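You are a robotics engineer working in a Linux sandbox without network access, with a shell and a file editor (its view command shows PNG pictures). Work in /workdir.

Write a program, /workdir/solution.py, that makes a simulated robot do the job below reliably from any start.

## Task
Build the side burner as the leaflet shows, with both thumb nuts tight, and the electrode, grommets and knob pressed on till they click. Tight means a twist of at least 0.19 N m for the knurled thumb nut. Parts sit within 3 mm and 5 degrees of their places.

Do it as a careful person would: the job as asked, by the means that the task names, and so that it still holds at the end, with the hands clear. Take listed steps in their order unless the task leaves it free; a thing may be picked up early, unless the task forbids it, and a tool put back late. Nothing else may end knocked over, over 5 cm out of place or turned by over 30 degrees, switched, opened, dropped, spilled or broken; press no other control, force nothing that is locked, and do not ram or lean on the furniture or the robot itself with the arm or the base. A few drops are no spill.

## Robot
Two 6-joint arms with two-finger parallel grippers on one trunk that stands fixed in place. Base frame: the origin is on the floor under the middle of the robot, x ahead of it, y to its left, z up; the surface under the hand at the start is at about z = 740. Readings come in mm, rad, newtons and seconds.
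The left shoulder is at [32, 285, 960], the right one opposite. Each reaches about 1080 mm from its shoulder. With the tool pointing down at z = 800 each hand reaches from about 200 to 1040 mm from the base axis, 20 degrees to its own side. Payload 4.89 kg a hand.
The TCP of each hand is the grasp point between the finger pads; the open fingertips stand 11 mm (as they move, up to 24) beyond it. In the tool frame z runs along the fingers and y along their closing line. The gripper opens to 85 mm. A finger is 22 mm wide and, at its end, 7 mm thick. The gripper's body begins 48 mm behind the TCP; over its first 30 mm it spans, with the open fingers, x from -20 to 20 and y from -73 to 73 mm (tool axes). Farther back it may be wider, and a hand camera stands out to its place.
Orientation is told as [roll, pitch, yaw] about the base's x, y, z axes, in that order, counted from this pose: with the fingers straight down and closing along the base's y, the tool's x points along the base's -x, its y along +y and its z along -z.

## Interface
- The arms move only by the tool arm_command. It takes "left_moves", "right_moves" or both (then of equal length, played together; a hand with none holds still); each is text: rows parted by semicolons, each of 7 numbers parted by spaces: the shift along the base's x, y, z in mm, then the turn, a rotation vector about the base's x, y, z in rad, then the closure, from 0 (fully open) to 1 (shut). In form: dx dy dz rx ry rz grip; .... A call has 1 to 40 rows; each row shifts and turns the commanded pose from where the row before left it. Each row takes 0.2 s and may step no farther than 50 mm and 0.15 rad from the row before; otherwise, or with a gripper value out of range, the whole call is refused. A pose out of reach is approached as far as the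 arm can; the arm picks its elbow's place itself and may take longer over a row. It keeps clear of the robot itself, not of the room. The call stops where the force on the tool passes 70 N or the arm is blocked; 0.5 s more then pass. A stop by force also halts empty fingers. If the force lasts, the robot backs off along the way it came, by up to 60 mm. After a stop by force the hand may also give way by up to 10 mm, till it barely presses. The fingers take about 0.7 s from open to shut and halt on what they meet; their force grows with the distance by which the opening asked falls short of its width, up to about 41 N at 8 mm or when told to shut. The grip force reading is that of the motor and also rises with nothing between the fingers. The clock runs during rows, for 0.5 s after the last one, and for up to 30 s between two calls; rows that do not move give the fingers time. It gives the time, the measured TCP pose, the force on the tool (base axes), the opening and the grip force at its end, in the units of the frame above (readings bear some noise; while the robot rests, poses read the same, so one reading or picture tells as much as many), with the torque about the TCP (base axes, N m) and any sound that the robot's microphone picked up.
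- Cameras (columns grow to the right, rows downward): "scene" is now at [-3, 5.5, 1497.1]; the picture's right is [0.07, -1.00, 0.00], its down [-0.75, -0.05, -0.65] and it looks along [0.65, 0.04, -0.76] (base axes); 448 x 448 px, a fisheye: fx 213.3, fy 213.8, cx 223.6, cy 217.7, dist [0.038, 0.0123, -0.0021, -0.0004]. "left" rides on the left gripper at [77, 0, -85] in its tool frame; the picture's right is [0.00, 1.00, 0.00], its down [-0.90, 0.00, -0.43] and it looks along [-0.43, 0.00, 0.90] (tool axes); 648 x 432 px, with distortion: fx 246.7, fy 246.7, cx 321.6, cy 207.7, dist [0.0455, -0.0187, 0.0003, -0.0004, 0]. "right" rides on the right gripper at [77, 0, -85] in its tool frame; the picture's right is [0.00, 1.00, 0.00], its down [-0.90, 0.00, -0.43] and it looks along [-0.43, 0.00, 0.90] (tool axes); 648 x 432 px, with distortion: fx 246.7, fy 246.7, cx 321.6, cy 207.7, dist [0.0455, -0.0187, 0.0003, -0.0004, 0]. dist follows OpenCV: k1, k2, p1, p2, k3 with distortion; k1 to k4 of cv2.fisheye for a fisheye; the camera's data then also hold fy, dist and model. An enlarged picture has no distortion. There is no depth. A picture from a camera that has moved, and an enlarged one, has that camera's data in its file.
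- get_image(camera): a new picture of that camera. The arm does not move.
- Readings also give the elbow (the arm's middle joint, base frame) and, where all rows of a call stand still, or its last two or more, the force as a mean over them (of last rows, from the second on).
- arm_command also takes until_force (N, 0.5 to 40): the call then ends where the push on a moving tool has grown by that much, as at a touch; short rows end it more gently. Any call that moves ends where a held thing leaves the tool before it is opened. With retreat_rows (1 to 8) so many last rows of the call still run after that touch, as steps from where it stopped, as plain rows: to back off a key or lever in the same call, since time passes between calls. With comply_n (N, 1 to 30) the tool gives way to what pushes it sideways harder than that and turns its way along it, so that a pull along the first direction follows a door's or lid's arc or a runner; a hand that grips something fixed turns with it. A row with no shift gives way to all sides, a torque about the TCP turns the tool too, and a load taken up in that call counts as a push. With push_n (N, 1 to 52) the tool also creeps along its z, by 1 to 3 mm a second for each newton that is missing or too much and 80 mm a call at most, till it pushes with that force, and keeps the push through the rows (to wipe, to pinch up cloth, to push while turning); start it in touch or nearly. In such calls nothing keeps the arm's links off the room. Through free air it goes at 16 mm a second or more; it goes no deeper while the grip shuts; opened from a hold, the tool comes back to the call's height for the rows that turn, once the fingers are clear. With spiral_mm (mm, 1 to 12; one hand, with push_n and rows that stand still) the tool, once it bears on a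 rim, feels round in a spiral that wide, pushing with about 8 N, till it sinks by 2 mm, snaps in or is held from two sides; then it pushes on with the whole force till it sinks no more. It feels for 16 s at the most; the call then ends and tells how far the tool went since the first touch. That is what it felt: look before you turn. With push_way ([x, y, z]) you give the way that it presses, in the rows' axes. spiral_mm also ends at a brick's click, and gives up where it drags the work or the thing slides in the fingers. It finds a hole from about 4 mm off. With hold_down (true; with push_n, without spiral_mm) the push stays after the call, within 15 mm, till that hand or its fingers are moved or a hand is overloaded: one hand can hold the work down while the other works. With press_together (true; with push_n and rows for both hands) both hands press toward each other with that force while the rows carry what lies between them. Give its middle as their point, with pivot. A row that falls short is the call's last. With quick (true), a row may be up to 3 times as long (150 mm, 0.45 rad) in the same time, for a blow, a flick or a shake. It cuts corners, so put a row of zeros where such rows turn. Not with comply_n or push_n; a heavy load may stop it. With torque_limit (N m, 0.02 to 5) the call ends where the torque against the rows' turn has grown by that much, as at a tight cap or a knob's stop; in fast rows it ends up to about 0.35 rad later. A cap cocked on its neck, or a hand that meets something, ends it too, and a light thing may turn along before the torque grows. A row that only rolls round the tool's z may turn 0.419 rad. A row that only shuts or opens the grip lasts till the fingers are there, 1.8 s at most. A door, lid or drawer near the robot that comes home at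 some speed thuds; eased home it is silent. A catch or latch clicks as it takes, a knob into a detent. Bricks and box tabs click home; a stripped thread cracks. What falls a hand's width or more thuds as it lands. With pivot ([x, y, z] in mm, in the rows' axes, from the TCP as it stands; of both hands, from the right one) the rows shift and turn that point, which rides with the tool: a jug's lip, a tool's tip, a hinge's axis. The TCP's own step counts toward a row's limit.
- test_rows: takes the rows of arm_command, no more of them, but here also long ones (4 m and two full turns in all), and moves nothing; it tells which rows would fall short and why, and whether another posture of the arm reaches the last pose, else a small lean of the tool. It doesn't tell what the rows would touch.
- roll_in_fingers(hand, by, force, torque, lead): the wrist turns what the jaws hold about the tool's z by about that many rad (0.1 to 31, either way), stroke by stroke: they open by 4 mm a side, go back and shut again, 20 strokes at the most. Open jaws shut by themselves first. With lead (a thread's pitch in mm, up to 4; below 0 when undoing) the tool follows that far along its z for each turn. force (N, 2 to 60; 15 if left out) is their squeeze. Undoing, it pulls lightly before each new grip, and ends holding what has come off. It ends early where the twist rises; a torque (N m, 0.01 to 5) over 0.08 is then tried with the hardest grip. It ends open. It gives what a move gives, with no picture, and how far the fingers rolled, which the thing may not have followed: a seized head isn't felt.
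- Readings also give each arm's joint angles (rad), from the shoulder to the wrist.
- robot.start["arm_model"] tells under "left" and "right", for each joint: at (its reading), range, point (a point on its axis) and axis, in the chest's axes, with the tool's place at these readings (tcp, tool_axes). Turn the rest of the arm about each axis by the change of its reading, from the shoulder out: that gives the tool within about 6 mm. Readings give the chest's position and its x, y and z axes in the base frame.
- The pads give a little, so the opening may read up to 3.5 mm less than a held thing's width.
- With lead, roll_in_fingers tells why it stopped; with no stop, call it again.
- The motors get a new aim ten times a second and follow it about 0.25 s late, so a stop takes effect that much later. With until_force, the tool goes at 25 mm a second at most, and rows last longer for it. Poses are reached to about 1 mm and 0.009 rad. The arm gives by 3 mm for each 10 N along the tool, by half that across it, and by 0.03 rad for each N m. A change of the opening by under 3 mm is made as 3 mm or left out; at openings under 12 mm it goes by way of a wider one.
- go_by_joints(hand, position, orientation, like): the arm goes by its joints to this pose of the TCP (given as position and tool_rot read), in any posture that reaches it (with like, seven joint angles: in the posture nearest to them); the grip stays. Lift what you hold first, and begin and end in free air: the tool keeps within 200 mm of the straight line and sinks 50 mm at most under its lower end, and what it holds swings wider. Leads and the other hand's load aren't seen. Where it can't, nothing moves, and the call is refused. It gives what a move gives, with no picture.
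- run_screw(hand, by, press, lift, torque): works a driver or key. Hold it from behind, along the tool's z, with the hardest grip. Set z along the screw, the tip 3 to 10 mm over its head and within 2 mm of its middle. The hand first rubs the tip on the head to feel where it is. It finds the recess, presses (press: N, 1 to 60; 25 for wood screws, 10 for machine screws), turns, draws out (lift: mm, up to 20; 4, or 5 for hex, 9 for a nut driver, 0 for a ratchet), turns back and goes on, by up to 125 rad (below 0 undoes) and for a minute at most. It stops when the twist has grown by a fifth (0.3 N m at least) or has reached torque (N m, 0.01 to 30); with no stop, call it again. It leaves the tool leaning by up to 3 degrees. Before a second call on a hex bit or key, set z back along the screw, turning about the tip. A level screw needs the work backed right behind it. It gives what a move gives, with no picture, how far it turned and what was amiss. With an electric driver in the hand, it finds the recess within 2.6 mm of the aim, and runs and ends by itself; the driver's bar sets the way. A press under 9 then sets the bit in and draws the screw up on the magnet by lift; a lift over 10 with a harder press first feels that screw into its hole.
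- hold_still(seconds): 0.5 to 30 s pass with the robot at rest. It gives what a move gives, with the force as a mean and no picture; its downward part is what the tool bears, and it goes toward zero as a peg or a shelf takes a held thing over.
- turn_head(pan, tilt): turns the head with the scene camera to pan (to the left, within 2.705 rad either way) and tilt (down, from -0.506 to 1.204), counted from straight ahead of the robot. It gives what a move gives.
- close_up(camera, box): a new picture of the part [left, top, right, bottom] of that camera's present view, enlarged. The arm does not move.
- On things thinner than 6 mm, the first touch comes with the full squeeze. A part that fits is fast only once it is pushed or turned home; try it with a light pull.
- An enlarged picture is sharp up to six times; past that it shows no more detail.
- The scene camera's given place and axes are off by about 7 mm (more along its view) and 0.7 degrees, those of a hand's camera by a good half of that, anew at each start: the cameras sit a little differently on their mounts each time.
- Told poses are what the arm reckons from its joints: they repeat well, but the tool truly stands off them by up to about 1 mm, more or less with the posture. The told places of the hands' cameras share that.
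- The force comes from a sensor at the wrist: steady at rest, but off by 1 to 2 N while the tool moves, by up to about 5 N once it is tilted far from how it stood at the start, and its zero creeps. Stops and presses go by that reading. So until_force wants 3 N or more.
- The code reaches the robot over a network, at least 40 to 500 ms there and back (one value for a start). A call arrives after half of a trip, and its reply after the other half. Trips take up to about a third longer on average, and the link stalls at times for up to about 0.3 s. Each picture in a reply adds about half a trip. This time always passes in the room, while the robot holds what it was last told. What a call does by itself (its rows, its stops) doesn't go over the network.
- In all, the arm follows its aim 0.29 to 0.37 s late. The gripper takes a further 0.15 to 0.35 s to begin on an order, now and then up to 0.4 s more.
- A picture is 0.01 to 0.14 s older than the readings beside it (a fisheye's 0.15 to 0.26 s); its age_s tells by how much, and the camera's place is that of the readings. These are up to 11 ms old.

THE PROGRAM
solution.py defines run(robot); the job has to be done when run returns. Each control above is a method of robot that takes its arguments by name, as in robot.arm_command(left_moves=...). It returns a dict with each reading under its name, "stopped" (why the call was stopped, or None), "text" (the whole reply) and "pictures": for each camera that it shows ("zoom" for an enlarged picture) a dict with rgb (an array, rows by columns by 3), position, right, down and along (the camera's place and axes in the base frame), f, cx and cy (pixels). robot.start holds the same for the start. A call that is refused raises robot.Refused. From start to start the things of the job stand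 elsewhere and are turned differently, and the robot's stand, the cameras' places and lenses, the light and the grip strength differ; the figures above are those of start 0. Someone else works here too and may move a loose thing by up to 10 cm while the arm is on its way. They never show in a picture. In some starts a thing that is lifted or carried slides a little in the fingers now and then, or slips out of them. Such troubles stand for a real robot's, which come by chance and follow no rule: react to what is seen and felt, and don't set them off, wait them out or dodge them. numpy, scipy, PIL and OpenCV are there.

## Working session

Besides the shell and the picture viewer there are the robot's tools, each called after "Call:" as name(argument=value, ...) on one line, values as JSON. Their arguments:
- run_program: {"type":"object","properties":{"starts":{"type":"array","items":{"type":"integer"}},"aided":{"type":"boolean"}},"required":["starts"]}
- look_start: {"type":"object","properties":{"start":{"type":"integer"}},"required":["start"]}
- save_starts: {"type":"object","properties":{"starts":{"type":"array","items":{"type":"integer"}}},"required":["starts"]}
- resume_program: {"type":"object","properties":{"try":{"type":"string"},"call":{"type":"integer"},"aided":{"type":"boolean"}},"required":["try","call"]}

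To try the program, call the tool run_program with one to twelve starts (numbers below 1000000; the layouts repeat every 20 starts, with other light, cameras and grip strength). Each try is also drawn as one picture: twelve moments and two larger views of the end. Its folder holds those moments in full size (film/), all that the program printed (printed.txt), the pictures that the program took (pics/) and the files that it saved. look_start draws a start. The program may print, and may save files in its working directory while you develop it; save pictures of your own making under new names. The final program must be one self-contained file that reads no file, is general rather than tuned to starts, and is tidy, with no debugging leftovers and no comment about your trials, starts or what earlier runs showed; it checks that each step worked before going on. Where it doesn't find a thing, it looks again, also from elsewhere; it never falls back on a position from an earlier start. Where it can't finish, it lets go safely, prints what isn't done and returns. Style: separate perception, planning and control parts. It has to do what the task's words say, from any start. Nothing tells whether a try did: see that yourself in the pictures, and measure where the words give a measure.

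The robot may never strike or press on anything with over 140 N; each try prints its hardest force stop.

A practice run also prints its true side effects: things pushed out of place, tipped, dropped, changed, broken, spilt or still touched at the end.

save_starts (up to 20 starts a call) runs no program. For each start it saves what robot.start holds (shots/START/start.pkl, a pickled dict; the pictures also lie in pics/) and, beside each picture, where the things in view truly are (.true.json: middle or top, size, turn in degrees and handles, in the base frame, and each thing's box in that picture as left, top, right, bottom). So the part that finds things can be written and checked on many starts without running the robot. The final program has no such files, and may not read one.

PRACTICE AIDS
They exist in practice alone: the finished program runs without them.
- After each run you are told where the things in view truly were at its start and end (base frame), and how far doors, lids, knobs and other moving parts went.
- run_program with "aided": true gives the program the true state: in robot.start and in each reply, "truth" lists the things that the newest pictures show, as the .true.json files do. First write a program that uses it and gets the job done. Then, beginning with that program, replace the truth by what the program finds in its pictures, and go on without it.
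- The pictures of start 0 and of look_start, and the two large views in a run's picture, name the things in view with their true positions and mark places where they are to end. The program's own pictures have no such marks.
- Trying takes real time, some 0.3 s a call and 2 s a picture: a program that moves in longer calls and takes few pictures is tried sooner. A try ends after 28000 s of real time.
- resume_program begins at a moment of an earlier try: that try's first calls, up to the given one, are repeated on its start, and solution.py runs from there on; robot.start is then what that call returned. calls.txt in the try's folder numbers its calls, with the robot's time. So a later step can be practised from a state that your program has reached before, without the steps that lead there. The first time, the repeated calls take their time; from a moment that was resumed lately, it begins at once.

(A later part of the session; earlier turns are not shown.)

```bash
cd /workdir/dev; wc -l src/*.py; cat src/00_base.py src/10_shapes.py
```

```text
  117 src/00_base.py
  211 src/10_shapes.py
  126 src/15_kinds.py
  298 src/20_view.py
  346 src/30_find.py
   83 src/50_arm.py
  283 src/60_plan.py
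  106 src/70_hand.py
 1570 total
"""Builds the side burner as its leaflet shows.

Lengths are in mm, angles in rad, forces in N, all in the robot's base frame unless said otherwise.
The file has four parts: the things' shapes, perception, planning and control; the job comes last.
"""
import functools
import itertools
import math
from dataclasses import dataclass, replace

import cv2
import numpy as np
from scipy.spatial.distance import cdist
from scipy.spatial.transform import Rotation

# ======================================================================================
# Geometry
# ======================================================================================

EX, EY, UP = np.eye(3)
TOOL_DOWN = np.diag([-1.0, 1.0, -1.0])


def vec(*values):
    return np.array(values, float)


def norm(v):
    return float(np.linalg.norm(v))


def unit(v):
    v = np.asarray(v, float)
    return v / np.maximum(np.linalg.norm(v, axis=-1, keepdims=True), 1e-12)


def turn(rotvec):
    return cv2.Rodrigues(np.asarray(rotvec, float))[0]


def turn_of(matrix):
    return Rotation.from_matrix(matrix).as_rotvec()


def spin(angle):
    return turn(UP * angle)


def heading(angle):
    return vec(math.cos(angle), math.sin(angle), 0)


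def bearing(v):
    return math.atan2(v[1], v[0])


def wrap(angle, period=2 * math.pi):
    return (angle + period / 2) % period - period / 2


def swing(a, b):
    """The rotation vector that takes the unit vector a to b by the shortest way."""
    axis = np.cross(a, b)
    if norm(axis) < 1e-9:
        return np.zeros(3) if a @ b > 0 else math.pi * unit(np.cross(a, EX + 0.1 * EY))
    return unit(axis) * math.atan2(norm(axis), a @ b)


class Pose:
    """A rigid transform: the place p and the axes R of a frame."""

    def __init__(self, p=(0, 0, 0), R=None):
        self.p = np.array(p, float)
        self.R = np.eye(3) if R is None else np.array(R, float)

    def __call__(self, points):
        return np.asarray(points, float) @ self.R.T + self.p

    def __matmul__(self, other):
        return Pose(self(other.p), self.R @ other.R)

    def local(self, points):
        return (np.asarray(points, float) - self.p) @ self.R

    def inverse(self):
        return Pose(-self.p @ self.R, self.R.T)

    def shifted(self, shift):
        return Pose(self.p + shift, self.R)

    def nudged(self, twist, pivot=(0, 0, 0)):
        """Shifted by twist[:3] and turned by twist[3:] about the pivot, a point of its own frame."""
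        R = turn(twist[3:]) @ self.R
        return Pose(self(pivot) + twist[:3] - R @ pivot, R)

    @property
    def axis(self):
        return self.R[:, 2]

    @property
    def yaw(self):
        return bearing(self.R[:, 0])

    @property
    def tilt(self):
        return math.acos(np.clip(self.R[2, 2], -1, 1))


def tool_axes(yaw, lean=(0, 0, 0)):
    """The tool's axes: fingers down, turned by yaw, then leant by a level rotation vector."""
    return turn(lean) @ spin(yaw) @ TOOL_DOWN


def yaw_and_lean(R):
    lean = swing(-UP, R[:, 2])
    return bearing((turn(-lean) @ R @ TOOL_DOWN)[:, 0]), lean


# ======================================================================================
# Shapes
# ======================================================================================

class Block:
    """A box from low to high in a frame of its own."""

    def __init__(self, low, high, frame=None):
        self.low, self.high = np.minimum(low, high).astype(float), np.maximum(low, high).astype(float)
        self.frame = frame or Pose()

    def corners(self):
        return self.frame(list(itertools.product(*zip(self.low, self.high))))

    def edges(self, eye, pitch):
        points, tangents = [], []
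        for k in range(3):
            i, j = (k + 1) % 3, (k + 2) % 3
            count = int((self.high[k] - self.low[k]) / pitch)
            for a, b in itertools.product((self.low[i], self.high[i]), (self.low[j], self.high[j])):
                line = np.zeros((count, 3))
                line[:, i], line[:, j] = a, b
                line[:, k] = np.linspace(self.low[k], self.high[k], count + 2)[1:-1]
                points.append(line)
                tangents.append(np.tile(self.frame.R[:, k], (count, 1)))
        return self.frame(np.vstack(points)), np.vstack(tangents)

    def hides(self, points, eye, margin=-0.15):
        start = self.frame.local(points)
        way = self.frame.local(eye) - start
        way = np.where(np.abs(way) < 1e-9, 1e-9, way)
        a, b = (self.low - margin - start) / way, (self.high + margin - start) / way
        enter, leave = np.minimum(a, b).max(-1), np.maximum(a, b).min(-1)
        return (enter < leave) & (leave > 0) & (enter < 1)

    def distance(self, points):
        local = self.frame.local(points)
        out = np.maximum(self.low - local, local - self.high)
        return np.linalg.norm(np.maximum(out, 0), axis=-1) + np.minimum(out.max(-1), 0)

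    def skin(self, pitch):
        axes = [np.linspace(a, b, int(math.ceil((b - a) / pitch)) + 1) for a, b in zip(self.low, self.high)]
        grid = np.stack(np.meshgrid(*axes, indexing="ij"), -1).reshape(-1, 3)
        return self.frame(grid[((grid == self.low) | (grid == self.high)).any(1)])


class Lathe:
    """A turned solid about a vertical axis: (radius, height) corners of its outside and of its bore."""

    def __init__(self, outside, bore=(), at=(0, 0, 0)):
        self.outside, self.bore = np.array(outside, float), np.array(bore, float).reshape(-1, 2)
        self.at = np.array(at, float)

    def _circles(self, corners, pitch):
        points, tangents = [], []
        for radius, height in corners:
            angle = np.linspace(0, 2 * math.pi, max(10, int(2 * math.pi * radius / pitch)), endpoint=False)
            cos, sin = np.cos(angle), np.sin(angle)
            points.append(np.c_[radius * cos, radius * sin, 0 * cos + height])
            tangents.append(np.c_[-sin, cos, 0 * cos])
        return points, tangents

    def edges(self, eye, pitch):
        points, tangents = self._circles(np.vstack([self.outside, self.bore]), pitch)
        eye = eye - self.at
        for (r0, z0), (r1, z1) in zip(self.outside, self.outside[1:]):
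            if z1 - z0 < 2:
                continue
            cosine = (r0 + (r1 - r0) * (eye[2] - z0) / (z1 - z0)) / max(norm(eye[:2]), 1e-6)
            if abs(cosine) < 1:
                part = np.linspace(0, 1, int((z1 - z0) / pitch) + 3)[1:-1, None]
                for side in (-1, 1):
                    out = heading(bearing(eye) + side * math.acos(cosine))
                    low, high = out * r0 + UP * z0, out * r1 + UP * z1
                    points.append(low + part * (high - low))
                    tangents.append(np.tile(unit(high - low), (len(part), 1)))
        return np.vstack(points) + self.at, np.vstack(tangents)

    def hides(self, points, eye):
        radius, low, high = self.outside[:, 0].max(), self.outside[0, 1], self.outside[-1, 1]
        start, way = points - self.at, unit(eye - points)
        nearest = -np.sum((start - UP * (low + high) / 2) * way, -1)
        span = math.hypot(radius, (high - low) / 2)
        along = np.maximum(nearest[:, None] + np.linspace(-span, span, 40), 0.3)
        along = np.c_[along, np.tile([0.6, 1.2], (len(points), 1))]
        probe = start[:, None] + along[..., None] * way[:, None]
        r, z = np.hypot(probe[..., 0], probe[..., 1]), probe[..., 2]
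        solid = (z > low + 0.1) & (z < high - 0.1) & (r < np.interp(z, *self.outside.T[::-1]) - 0.12)
        if len(self.bore):
            solid &= r > np.interp(z, *self.bore.T[::-1], left=-1) + 0.12
        return solid.any(1)

    def skin(self, pitch):
        outline = np.vstack([[0, self.outside[0, 1]], self.outside, [0, self.outside[-1, 1]]])
        rings = [np.linspace(a, b, int(norm(b - a) / pitch) + 1, endpoint=False)
                 for a, b in zip(outline, outline[1:])]
        return np.vstack(self._circles(np.vstack(rings), pitch)[0]) + self.at


class Mark:
    """An outline on a surface, such as a hole's rim: seen, but hiding nothing."""

    def __init__(self, corners, closed=True):
        self.corners = np.array([*corners, corners[0]] if closed else corners, float)

    @classmethod
    def circle(cls, middle, radius):
        return cls([middle + radius * heading(a) for a in np.linspace(0, 2 * math.pi, 24, endpoint=False)])

    def edges(self, eye, pitch):
        points, tangents = [], []
        for a, b in zip(self.corners, self.corners[1:]):
            count = max(1, int(norm(b - a) / pitch))
            points.append(a + (np.arange(count)[:, None] + 0.5) / count * (b - a))
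            tangents.append(np.tile(unit(b - a), (count, 1)))
        return np.vstack(points), np.vstack(tangents)


class Shape:
    """Solids and marks in a thing's frame, whose z is up when the thing stands as it is built in.

    Of a plain shape only the marks are looked for; with line_width they are bright lines rather than edges.
    """

    def __init__(self, solids, marks=(), pitch=1.0, plain=False, line_width=None):
        self.solids, self.pitch, self.line_width = list(solids), pitch, line_width
        self.drawn = list(marks) if plain else self.solids + list(marks)
        self.skin = np.vstack([solid.skin(max(2.0, pitch)) for solid in self.solids])

    def hides(self, points, eye):
        return np.any([solid.hides(points, eye) for solid in self.solids], 0)

    def edges(self, eye):
        """Points on the edges that can be seen from eye, and the edges' directions there."""
        points, tangents = map(np.vstack, zip(*[part.edges(eye, self.pitch) for part in self.drawn]))
        seen = ~self.hides(points, eye)
        return points[seen], tangents[seen]


def rectangle(low, high, z):
    return Mark([(low[0], low[1], z), (high[0], low[1], z), (high[0], high[1], z), (low[0], high[1], z)])


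# The pan's frame lies in its top, at the gas jet; y runs to the wind guards' side.
TABLE_Z, PAN_HEIGHT, BOARD_HEIGHT = 740.0, 50.0, 14.0
STUDS = [vec(-62, 0, 0), vec(62, 0, 0)]
STUD_HEIGHT, STUD_PITCH = 12.0, 1.0
ELECTRODE_HOLE = vec(0, -44, 0)
GROMMET_HOLES = [vec(-70, -70, 0), vec(70, -70, 0), vec(70, 70, 0), vec(-70, 70, 0)]
STEM = vec(75, -117, 0)
GUARD_CORNER, GUARD_LEG, GUARD_HEIGHT = vec(112, 97, 0), 101.0, 55.0
CLIPS = [Block((side * x0, y0, 0), (side * x1, y1, 12)) for side in (-1, 1)
         for x0, x1, y0, y1 in ((105, 119, 20, 40), (35, 55, 90, 104))]
PAN = Shape(
    [Block((-130, -150, -PAN_HEIGHT), (130, 110, 0)), Block((-151, -96, -32), (-130, -84, -20)), *CLIPS,
     Lathe([(4, 0), (4, 17)], at=STEM), *[Lathe([(3, 0), (3, STUD_HEIGHT)], at=stud) for stud in STUDS]],
    [rectangle((-130, -150), (130, 110), 0), Mark.circle(STEM + UP * 1.5, 11), Mark.circle(ELECTRODE_HOLE, 4.5),
     *[Mark.circle(hole, 5.5) for hole in GROMMET_HOLES]], pitch=5.0, plain=True)
BOARD = Shape(
    [Block((-125, -55, 0), (125, 55, BOARD_HEIGHT)),
     *[Lathe([(2.5, 0), (2.5, 12)], at=(x, -28, BOARD_HEIGHT)) for x in (35, 95)]],
    [rectangle((-125, -55), (125, 55), BOARD_HEIGHT),
     *[Mark.circle(vec(x, 26, BOARD_HEIGHT), 5.5) for x in range(-100, 101, 50)]], pitch=4.0, plain=True)
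LEAFLET_FACE = Pose(R=turn(EY * 0.612))
LEAFLET = Shape([Block((0, -210, 0), (3, 210, 324), LEAFLET_FACE), Block((0, -210, 0), (193, 210, 2))], pitch=10.0)

# Each part's frame has its origin in the middle of its underside (a guard's: under its corner).
BASE = Shape([Lathe([(27, 0), (27, 22)], [(20, 0), (20, 20.5), (21.5, 22)]),
              Block((24, -11, 0), (74, 11, 4)), Block((-74, -11, 0), (-24, 11, 4))],
             [Mark.circle(stud + UP * 4, 4) for stud in STUDS], pitch=2.0)
NUT = Shape([Lathe([(8, 0), (8, 4), (12.4, 4.01), (12.4, 14.6)], [(3.2, 0), (3.2, 14.6)])])
ELECTRODE = Shape([Lathe([(3, 0), (4, 1), (4, 9), (6, 9.01), (6, 31.5), (4.5, 33)]), Lathe([(1, 33), (1, 40)])])
GROMMET = Shape([Lathe([(4, 0), (5, 1), (5, 7), (9, 7.01), (9, 19)], [(3.7, 10), (3.7, 17.5), (5.2, 19)])])
RING = Shape([Lathe([(19, 0), (19, 6), (28.4, 6.01), (28.4, 18)], [(15, 0), (15, 16.5), (16.5, 18)])], pitch=2.0)
CAP = Shape([Lathe([(14, 0), (14, 6), (29, 6.01), (29, 13), (27, 15)])], pitch=2.0)
KNOB_TOP = 26.5   # its pointer runs along -x
KNOB = Shape([Lathe([(19, 0), (19, 3.5), (17, 6), (16, 24.5), (14, KNOB_TOP)])], pitch=1.5)
SUPPORT = Shape(
    [solid for quarter in [Pose(R=spin(k * math.pi / 2)) for k in range(4)] for solid in (
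        Lathe([(3.2, 0), (3.2, 7), (5.6, 7.01), (5.6, 52)], at=quarter(vec(70, 70, 0))),
        Block((-66, 67, 24), (66, 73, 35), quarter),
        Block((21, -2.5, 44), (100, 2.5, 55), quarter @ Pose(R=spin(math.pi / 4))))], pitch=3.0)
GUARD = Shape([Block((-0.75, -0.75, 0), (GUARD_LEG, 0.75, GUARD_HEIGHT)),
               Block((-0.75, -0.75, 0), (0.75, GUARD_LEG, GUARD_HEIGHT))],
              [Mark([(GUARD_LEG, 0, GUARD_HEIGHT), (0, 0, GUARD_HEIGHT), (0, GUARD_LEG, GUARD_HEIGHT)], False)],
              pitch=2.0, plain=True, line_width=1.5)

# The gripper, in the tool's frame.
FULL_OPENING = 85.0
CAMERA_ON_TOOL = Pose((76.7, 0, -84.5), turn(EY * -0.4446) @ spin(math.pi / 2))


def fingertip(opening):
    """How far the fingertips stand beyond the TCP."""
    return float(np.interp(opening, [0, 10, 25, 40, 55, 70, 85], [24.2, 24.5, 24.1, 22.7, 20.2, 16.7, 11.0]))


def finger_blocks(opening, closing_to=None):
    """The fingers and their links; with closing_to, the room that they sweep as they close."""
    face, tip = opening / 2, fingertip(opening)
    pieces = [(11, face, face + 7, tip - 38, tip), (7.5, face + 7, face + 14, tip - 42, tip - 6),
              (19.5, face, face + 14, tip - 62, tip - 40), (13.5, face, face + 31, tip - 62, tip - 41),
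              (20, 0, max(face + 33, 55), -78, tip - 62)]
    if closing_to is not None:
        pieces.append((11, closing_to / 2, closing_to / 2 + 7, tip - 38, fingertip(closing_to)))
    return [Block((-x, side * y0, z0), (x, side * y1, z1)) for x, y0, y1, z0, z1 in pieces for side in (-1, 1)]


BODY_BLOCKS = [Block((-39, -73, -150), (39, 73, -78)), Block((39, -30, -130), (102, 30, -72))]
```

```bash
cd /workdir/dev; cat src/15_kinds.py src/20_view.py
```

```text
@dataclass(frozen=True, eq=False)
class Handle:
    """Where a thing can be gripped: across the y of frame, between two heights of that frame."""
    frame: Pose
    width: float
    low: float
    high: float
    length: float = 3.0   # of the patch that a pad can touch, along the frame's x
    cost: float = 0.0


def round_handles(width, low, high):
    return tuple(Handle(Pose(R=spin(k * math.pi / 12)), width, low, high) for k in range(24))


def flat_handles(places, width, low, high):
    """Handles on straight walls; places holds each one's direction, distance from the origin and cost."""
    return tuple(Handle(Pose(distance * heading(angle), spin(angle + flip)), width, low, high, 16.0, cost)
                 for angle, distance, cost in places for flip in (0, math.pi))


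@dataclass(frozen=True, eq=False)
class Kind:
    """A kind of thing: what it looks like, how many there are and where it can be gripped."""
    name: str
    shape: Shape
    colour: str
    count: int = 1
    sameness: int = 0       # in how many turns about its axis it looks the same; 0: round
    tumbles: bool = False   # may come to rest on its side or top
    shiny: bool = False     # shows its colour only on top
    handles: tuple = ()
    squeeze: float = 12.0   # by how much the opening asked falls short of its width

    def middle(self):
        return (self.shape.skin.min(0) + self.shape.skin.max(0)) / 2

    def radius(self):
        return float(np.linalg.norm(self.shape.skin - self.middle, axis=1).max())


PAN_KIND = Kind("pan", PAN, "pale", sameness=1)
BOARD_KIND = Kind("parts board", BOARD, "wood", sameness=1)
LEAFLET_KIND = Kind("leaflet", LEAFLET, "pale", sameness=1)
BASE_KIND = Kind("burner base", BASE, "pale", sameness=2, handles=round_handles(54, 6, 22))
NUT_KIND = Kind("thumb nut", NUT, "pale", 2, tumbles=True, shiny=True, handles=round_handles(25, 4, 14.6))
ELECTRODE_KIND = Kind("electrode", ELECTRODE, "pale", tumbles=True, handles=round_handles(12, 9, 31.5))
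GROMMET_KIND = Kind("grommet", GROMMET, "red", 4, tumbles=True, handles=round_handles(18, 7, 19), squeeze=7.0)
RING_KIND = Kind("flame ring", RING, "brass", handles=round_handles(57, 6, 18))
CAP_KIND = Kind("burner cap", CAP, "dark", handles=round_handles(58, 6, 13))
SUPPORT_KIND = Kind("pan support", SUPPORT, "dark", sameness=4,
                    handles=flat_handles([(math.pi / 4 + k * math.pi / 2, 32, 0) for k in range(4)], 5, 44, 55))
GUARD_KIND = Kind("wind guard", GUARD, "mirror", 2, sameness=1,
                  handles=flat_handles([(angle, distance, cost) for angle in (0, math.pi / 2)
                                        for distance, cost in ((28, 0), (45, 1), (65, 3))], 1.5, 33, 55))
KNOB_KIND = Kind("knob", KNOB, "dark", tumbles=True, handles=round_handles(33.5, 7, 24.5))
PART_KINDS = (BASE_KIND, NUT_KIND, ELECTRODE_KIND, GROMMET_KIND, RING_KIND, CAP_KIND, SUPPORT_KIND, GUARD_KIND,
              KNOB_KIND)


@dataclass(eq=False)
class Thing:
    kind: Kind
    pose: Pose
    score: float = 1.0

    @property
    def middle(self):
        return self.pose(self.kind.middle)

    @property
    def skin(self):
        return self.pose(self.kind.shape.skin)


@dataclass(frozen=True, eq=False)
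class Seat:
    """A part's place in the pan's frame."""
    kind: Kind
    pose: Pose
    depth: float        # how far above that place the part first meets what it goes on
    floor: float        # the height, in the part's frame, that the fingers have to keep above
    fixing: str = "rest"
    turns: int = 24     # in how many turns about its axis it may go in


STEPS = [
    [Seat(BASE_KIND, Pose(), STUD_HEIGHT, 6.0, turns=2)],
    [Seat(NUT_KIND, Pose(stud + UP * 4), STUD_HEIGHT - 4, 3.0, "screw") for stud in STUDS],
    [Seat(ELECTRODE_KIND, Pose(ELECTRODE_HOLE - UP * 9), 9.0, 11.0, "press")],
    [Seat(GROMMET_KIND, Pose(hole - UP * 7), 7.0, 9.0, "press") for hole in GROMMET_HOLES],
    [Seat(RING_KIND, Pose(UP * 16), 6.0, 6.5)],
    [Seat(CAP_KIND, Pose(UP * 28), 6.0, 6.5)],
    [Seat(SUPPORT_KIND, Pose(UP * 5), 7.0, 40.0, turns=4)],
    [Seat(GUARD_KIND, Pose(GUARD_CORNER * (side, 1, 1), spin(angle)), 12.0, 30.0, turns=1)
     for side, angle in ((1, math.pi), (-1, -math.pi / 2))],
    [Seat(KNOB_KIND, Pose(STEM + UP * 3), 14.0, 6.0, "press", turns=1)],
]


class Scene:
    """What is known of the things on the table."""

    def __init__(self, pan):
        self.pan = Thing(PAN_KIND, pan)
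        self.others = []    # the leaflet, the board and the loose parts
        self.filled = []    # the seats that have their part
        self.table = None

    @property
    def built(self):
        return [Thing(seat.kind, self.pan.pose @ seat.pose) for seat in self.filled]

    def around(self, thing=None):
        """All things but this one."""
        return [other for other in (self.pan, *self.built, *self.others) if other is not thing]

    def loose(self, kind):
        return [thing for thing in self.others if thing.kind is kind]

    def missing(self, kind):
        return kind.count - len(self.loose(kind)) - sum(seat.kind is kind for seat in self.filled)

# ======================================================================================
# Perception: cameras and edges
# ======================================================================================

DIRECTIONS = 8
SHINE = np.float32([1, -0.3, 0.3])   # weights of the channels that set bright steel off from the table
COLOURS = ("table", "wood", "red", "brass", "dark", "pale")


def tint(logs):
    """Redness, blueness and brightness from the logarithms of a picture's channels."""
    return np.stack([logs[..., 0] - logs[..., 1], logs[..., 2] - logs[..., 1], logs.mean(-1)], -1)


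def colour_maps(relative_tint):
    """How surely (0 to 1) each pixel has each of COLOURS, from its tint against the green table's."""
    def over(values, level, width):
        return np.clip(0.5 + (values - level) / width, 0, 1)

    red, blue, bright = np.moveaxis(relative_tint, -1, 0)
    grey = over(red + 0.5 * blue, 0.1, 0.06) * over(red, 0.05, 0.04) * over(-red, -0.42, 0.1) * over(blue, -0.04, 0.04)
    return {"table": over(-np.abs(red), -0.07, 0.05) * over(-np.abs(blue), -0.09, 0.06),
            "wood": over(red, 0.14, 0.06) * over(-red, -0.4, 0.1) * over(-blue, 0.045, 0.04) * over(blue, -0.27, 0.1),
            "red": over(red, 0.48, 0.16) * over(blue, -0.28, 0.1),
            "brass": over(-blue, 0.32, 0.12) * over(red, 0.15, 0.1),
            "dark": grey * over(-bright, 0.1, 0.2),
            "pale": grey * over(bright, -0.3, 0.2)}


def edge_maps(logs):
    """How surely (0 to 1) an edge runs through each pixel, for each of DIRECTIONS across it."""
    dx, dy = (cv2.Sobel(logs, cv2.CV_32F, k, 1 - k, scale=1 / 8) for k in (1, 0))
    xx, yy, xy = (dx * dx).sum(-1), (dy * dy).sum(-1), (dx * dy).sum(-1)
    strength, across = (xx + yy) / (xx + yy + 0.06 ** 2), np.arctan2(2 * xy, xx - yy)
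    return [strength * np.maximum(np.cos(across - 2 * math.pi * k / DIRECTIONS), 0) for k in range(DIRECTIONS)]


class Camera:
    """The lens of a picture, at a pose of the tool. mount is its true pose in the frame of its told one."""

    def __init__(self, picture, tool, opening, mount):
        self.tool, self.told = tool, tool @ CAMERA_ON_TOOL
        self.pose = self.told @ mount
        self.focal = vec(picture["f"], picture.get("fy", picture["f"]))
        self.middle = vec(picture["cx"], picture["cy"]) - 0.5
        self.distortion = np.array(picture.get("dist", np.zeros(5)), float)
        self.size = vec(*np.shape(picture["rgb"])[1::-1])
        self.fingers = finger_blocks(opening)

    @property
    def eye(self):
        return self.pose.p

    def project(self, points, pose=None):
        local = (pose or self.pose).local(points)
        depth = np.maximum(local[..., 2], 1e-3)
        x, y = np.clip(local[..., 0] / depth, -1.9, 1.9), np.clip(local[..., 1] / depth, -1.3, 1.3)
        k1, k2, p1, p2, k3 = self.distortion
        r2 = x * x + y * y
        stretch = 1 + r2 * (k1 + r2 * (k2 + r2 * k3))
        bent = np.stack([x * stretch + 2 * p1 * x * y + p2 * (r2 + 2 * x * x),
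                         y * stretch + p1 * (r2 + 2 * y * y) + 2 * p2 * x * y], -1)
        return np.where(local[..., 2:] > 1, bent * self.focal + self.middle, -1e4)

    def pixel_size(self, points):
        return np.maximum(self.pose.local(points)[..., 2], 1) / self.focal[0]

    def inside(self, pixels, border=2):
        return ((pixels >= border) & (pixels < self.size - 1 - border)).all(-1)

    def behind_fingers(self, points, margin=1.0):
        local, eye = self.tool.local(points), self.tool.local(self.eye)
        return np.any([block.hides(local, eye, margin) for block in self.fingers], 0)

    def behind(self, things, points):
        """Which of the points the things hide."""
        hidden = np.zeros(len(points), bool)
        way = unit(points - self.eye)
        for thing in things:
            middle = thing.middle - self.eye
            close = middle @ middle - (way @ middle) ** 2 < thing.kind.radius ** 2
            if close.any():
                hidden[close] |= thing.kind.shape.hides(thing.pose.local(points[close]), thing.pose.local(self.eye))
        return hidden

    def shows(self, points, things, border=2):
        return self.inside(self.project(points), border) & ~self.behind_fingers(points) & ~self.behind(things, points)


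class View(Camera):
    """One picture of a hand's camera; table_tint is the table's colour in that camera."""

    def __init__(self, picture, opening, mount, table_tint):
        u, _, vt = np.linalg.svd(np.array([picture["right"], picture["down"], picture["along"]], float).T)
        super().__init__(picture, Pose(picture["position"], u @ vt) @ CAMERA_ON_TOOL.inverse(), opening, mount)
        self.rgb = np.asarray(picture["rgb"])[..., :3]
        self.logs = np.log(cv2.GaussianBlur(self.rgb.astype(np.float32), (0, 0), 0.8) + 12)
        self.table_tint = table_tint
        self._cues = {}

    def colours(self):
        return colour_maps(tint(self.logs) - self.table_tint)

    def free_pixels(self, margin=3.0):
        """A mask of the pixels that the gripper doesn't cover."""
        mask = np.ones(self.rgb.shape[:2], np.uint8)
        for block in self.fingers:
            skin = Block(block.low - margin, block.high + margin).skin(12)
            pixels = self.project(self.tool(skin))
            pixels = pixels[pixels[:, 0] > -1e4]
            cv2.fillConvexPoly(mask, cv2.convexHull(np.round(pixels).astype(np.int32)), 0)
        return mask

    def sample(self, image, pixels):
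        flat = np.asarray(pixels, np.float32).reshape(-1, pixels.shape[-2], 2)
        found = cv2.remap(image, flat, None, cv2.INTER_LINEAR, borderMode=cv2.BORDER_REPLICATE)
        return found.reshape(pixels.shape[:-1] + image.shape[2:])

    def cues(self, grain):
        """Maps (-1 to 1) of the edges in each direction and of each colour, and their pixels to a cell, near grain."""
        grain = 2 ** max(0, round(2 * math.log2(grain)) / 2)
        if grain not in self._cues:
            small = cv2.resize(self.rgb.astype(np.float32), None, fx=1 / grain, fy=1 / grain,
                               interpolation=cv2.INTER_AREA)
            logs = np.log(cv2.GaussianBlur(small, (0, 0), 0.7) + 12)
            maps = np.dstack([*edge_maps(logs), *colour_maps(tint(logs) - self.table_tint).values()])
            self._cues[grain] = np.pad(2 * maps - 1, ((1, 1), (1, 1), (0, 0)))
        return self._cues[grain], grain


class Plan:
    """A level grid of points, onto which pictures are redrawn as if from straight above."""

    def __init__(self, low, high, z, cell):
        self.low, self.cell, self.z = np.array(low[:2], float), cell, z
        x, y = np.meshgrid(np.arange(low[0], high[0], cell), np.arange(low[1], high[1], cell))
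        self.points = np.stack([x, y, np.full_like(x, z)], -1)

    def draw(self, view, image):
        """The redrawn image, and where it holds anything."""
        pixels = view.project(self.points)
        free = view.sample(view.free_pixels() * np.uint8(255), pixels) > 250
        return view.sample(image, pixels), view.inside(pixels) & free

    def place(self, cells):
        cells = np.asarray(cells, float)
        return np.concatenate([self.low + cells * self.cell, np.full(cells.shape[:-1] + (1,), self.z)], -1)

    def cells(self, points):
        return (np.asarray(points)[..., :2] - self.low) / self.cell


class EdgeMatch:
    """The picture's edges that lie next to a shape's visible edges, within reach mm."""

    def __init__(self, view, shape, pose, reach, others=()):
        points, tangents = shape.edges(pose.local(view.eye))
        world = pose(points)
        keep = view.shows(world, others)
        self.view, self.points, world = view, points[keep], world[keep]
        self.scale = view.pixel_size(world)
        pixels = view.project(world)
        self.normal = unit(view.project(pose(self.points + 0.2 * tangents[keep])) - pixels)[:, ::-1] * (1, -1)
        self.target, self.weight = pixels, np.zeros(len(pixels))
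        if len(pixels):
            scale = float(np.median(self.scale))
            self._search(pixels, max(1.5, reach / scale), shape.line_width and shape.line_width / scale)

    def _colours(self, pixels, offsets):
        across = pixels[:, None] + offsets[:, None] * self.normal[:, None]
        along = (self.normal[:, ::-1] * (1, -1))[:, None]
        return sum(self.view.sample(self.view.logs, across + k * along) for k in (-1.5, 0, 1.5)) / 3

    def _search(self, pixels, reach, line_width):
        step = max(0.5, reach / 24)
        offsets = step * np.arange(-math.ceil(reach / step) - 1, math.ceil(reach / step) + 2)
        if line_width:
            def shine(offset):
                return self._colours(pixels, offsets + offset) @ SHINE
            middle = (shine(-0.3 * line_width) + shine(0) + shine(0.3 * line_width)) / 3
            beside = 0.5 * line_width + 2
            change = 1.5 * np.maximum(middle - np.maximum(shine(-beside), shine(beside)), 0)
        else:
            change = self._colours(pixels, offsets + 2 * step) - self._colours(pixels, offsets - 2 * step)
            change = np.linalg.norm(change, axis=-1)
        peak = (change[:, 1:-1] >= change[:, :-2]) & (change[:, 1:-1] > change[:, 2:])
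        strength = change ** 2 / (change ** 2 + 0.15 ** 2)
        best = 1 + np.argmax(peak * (change ** 0.7 * np.exp(-(offsets / reach) ** 2))[:, 1:-1], 1)
        rows = np.arange(len(pixels))
        before, here, after = (change[rows, best + k] for k in (-1, 0, 1))
        fraction = np.clip(0.5 * (before - after) / np.minimum(before - 2 * here + after, -1e-9), -1, 1)
        self.target = pixels + (offsets[best] + fraction * step)[:, None] * self.normal
        self.weight = strength[rows, best] * peak[rows, best - 1]

    def gaps(self, pose, camera=None):
        return np.sum((self.view.project(pose(self.points), camera) - self.target) * self.normal, -1) * self.scale


def settle(gaps_of, weight, count, spread, stiffness):
    """The count parameters that close the gaps best, ignoring gaps much wider than spread."""
    values, step = np.zeros(count), 1e-3
    gaps = gaps_of(values)
    slopes = np.stack([(gaps_of(step * one) - gaps) / step for one in np.eye(count)], 1)
    for _ in range(5):
        trust = weight / (1 + ((gaps + slopes @ values) / spread) ** 2) ** 2
        weighted = slopes.T * trust
        values = np.linalg.solve(weighted @ slopes + np.diag(stiffness * np.ones(count)), -weighted @ gaps)
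    return values


def freedoms(shifts=(), turns=(), size=20.0):
    """Columns of twists: shifts along and turns about the given axes, the turns scaled to move size by 1 mm."""
    return np.array([[*axis, 0, 0, 0] for axis in shifts] + [[0, 0, 0, *(axis / size)] for axis in turns]).T


def fit_pose(kind, pose, views, free, reaches=(3, 2, 1.2, 0.8, 0.6), others=(), riders=(), stiffness=0.05):
    """Moves a thing, as free allows, onto the pictures' edges. Gives its pose and how well it fits (0 to 1).

    others may hide it; riders have a kind and a pose in its frame, and move with it.
    """
    support = 0.0
    places = [Pose()] + [rider.pose for rider in riders]
    for reach in reaches:
        members = [Thing(kind, pose)] + [Thing(rider.kind, pose @ rider.pose) for rider in riders]
        matches = [(place, EdgeMatch(view, member.kind.shape, member.pose, reach,
                                     [*others, *(other for other in members if other is not member)]))
                   for view in views for place, member in zip(places, members)]
        weight = np.concatenate([match.weight for _, match in matches])
        if weight.sum() < 4:
            return pose, 0.0

        def gaps_of(values):
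            moved = pose.nudged(free @ values, kind.middle)
            return np.concatenate([match.gaps(moved @ place) for place, match in matches])

        values = settle(gaps_of, weight, free.shape[1], reach * 0.7, stiffness)
        slack = np.maximum(0.35, 0.7 * np.concatenate([match.scale for _, match in matches]))
        support = float(np.mean(weight * np.exp(-0.5 * (gaps_of(values) / slack) ** 2)))
        pose = pose.nudged(free @ values, kind.middle)
    return pose, support


LEVEL = freedoms((EX, EY), (UP,), 80.0)


def spot_pan(view):
    """The pan's rough pose, from the pattern of its dark holes; None where that isn't seen."""
    plan = Plan(view.eye - 520, view.eye + 520, TABLE_Z + PAN_HEIGHT, 1.5)
    bright, valid = plan.draw(view, view.logs.mean(2))
    around = cv2.morphologyEx(bright, cv2.MORPH_CLOSE, cv2.getStructuringElement(cv2.MORPH_ELLIPSE, (21, 21)))
    dark = (around - bright > 0.45) & valid
    _, _, stats, middles = cv2.connectedComponentsWithStats(dark.astype(np.uint8))
    width, height, area = (stats[:, 2:] * (plan.cell, plan.cell, plan.cell ** 2)).T
    spots = plan.place(middles[(area > 20) & (np.maximum(width, height) < 34) & (area > 0.45 * width * height)])
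    pattern = np.array([*GROMMET_HOLES, ELECTRODE_HOLE, STEM])
    best, best_score = None, 3.3
    for (i, j), (a, b) in itertools.product(itertools.permutations(range(4), 2), itertools.combinations(spots, 2)):
        if abs(norm(b - a) / norm(pattern[j] - pattern[i]) - 1) > 0.06:
            continue
        axes = spin(bearing(b - a) - bearing(pattern[j] - pattern[i]))
        pose = Pose((a + b) / 2 - axes @ (pattern[i] + pattern[j]) / 2, axes)
        miss = np.linalg.norm(pose(pattern)[:, None] - spots, axis=-1).min(1)
        hits = np.exp(-0.5 * (miss / 6) ** 2)
        if hits.sum() > best_score and hits[4:].max() > 0.5:
            best, best_score = pose, hits.sum()
    return best


def calibrate(views, pan):
    """Finds the camera's true mount and the pan's pose from views of the bare pan with the hand turned."""
    mount = Pose()
    for view in views:
        seen = spot_pan(view)
        view.start = seen if seen is not None and norm(seen.p - pan.p) < 30 else pan
    matches = []
    for view in views:
        own, _ = fit_pose(PAN_KIND, view.start, [view], LEVEL, (6, 4))
        own, _ = fit_pose(PAN_KIND, own, [view], freedoms(np.eye(3), np.eye(3), 100.0), (5, 3, 2, 1.2))
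        matches.append(EdgeMatch(view, PAN, own, 1.2))
    camera_free, pan_free = freedoms(np.eye(3), np.eye(3), 200.0), freedoms(np.eye(3), (UP,), 100.0)
    for spread in (20, 5, 1, 0.5, 0.4):
        weight = np.concatenate([match.weight for match in matches] + [[20.0]])

        def gaps_of(values):
            moved, pose = mount.nudged(camera_free @ values[:6]), pan.nudged(pan_free @ values[6:])
            height = 0.1 * (pose.p[2] - TABLE_Z - PAN_HEIGHT)
            return np.concatenate([match.gaps(pose, match.view.told @ moved) for match in matches] + [[height]])

        values = settle(gaps_of, weight, 10, spread, 1e-3)
        support = float(np.mean(weight[:-1] * np.exp(-0.5 * (gaps_of(values)[:-1] / 0.5) ** 2)))
        mount, pan = mount.nudged(camera_free @ values[:6]), pan.nudged(pan_free @ values[6:])
        for view in views:
            view.pose = view.told @ mount
        if spread <= 1:
            matches = [EdgeMatch(view, PAN, pan, 1.0) for view in views]
    return mount, pan, support
```

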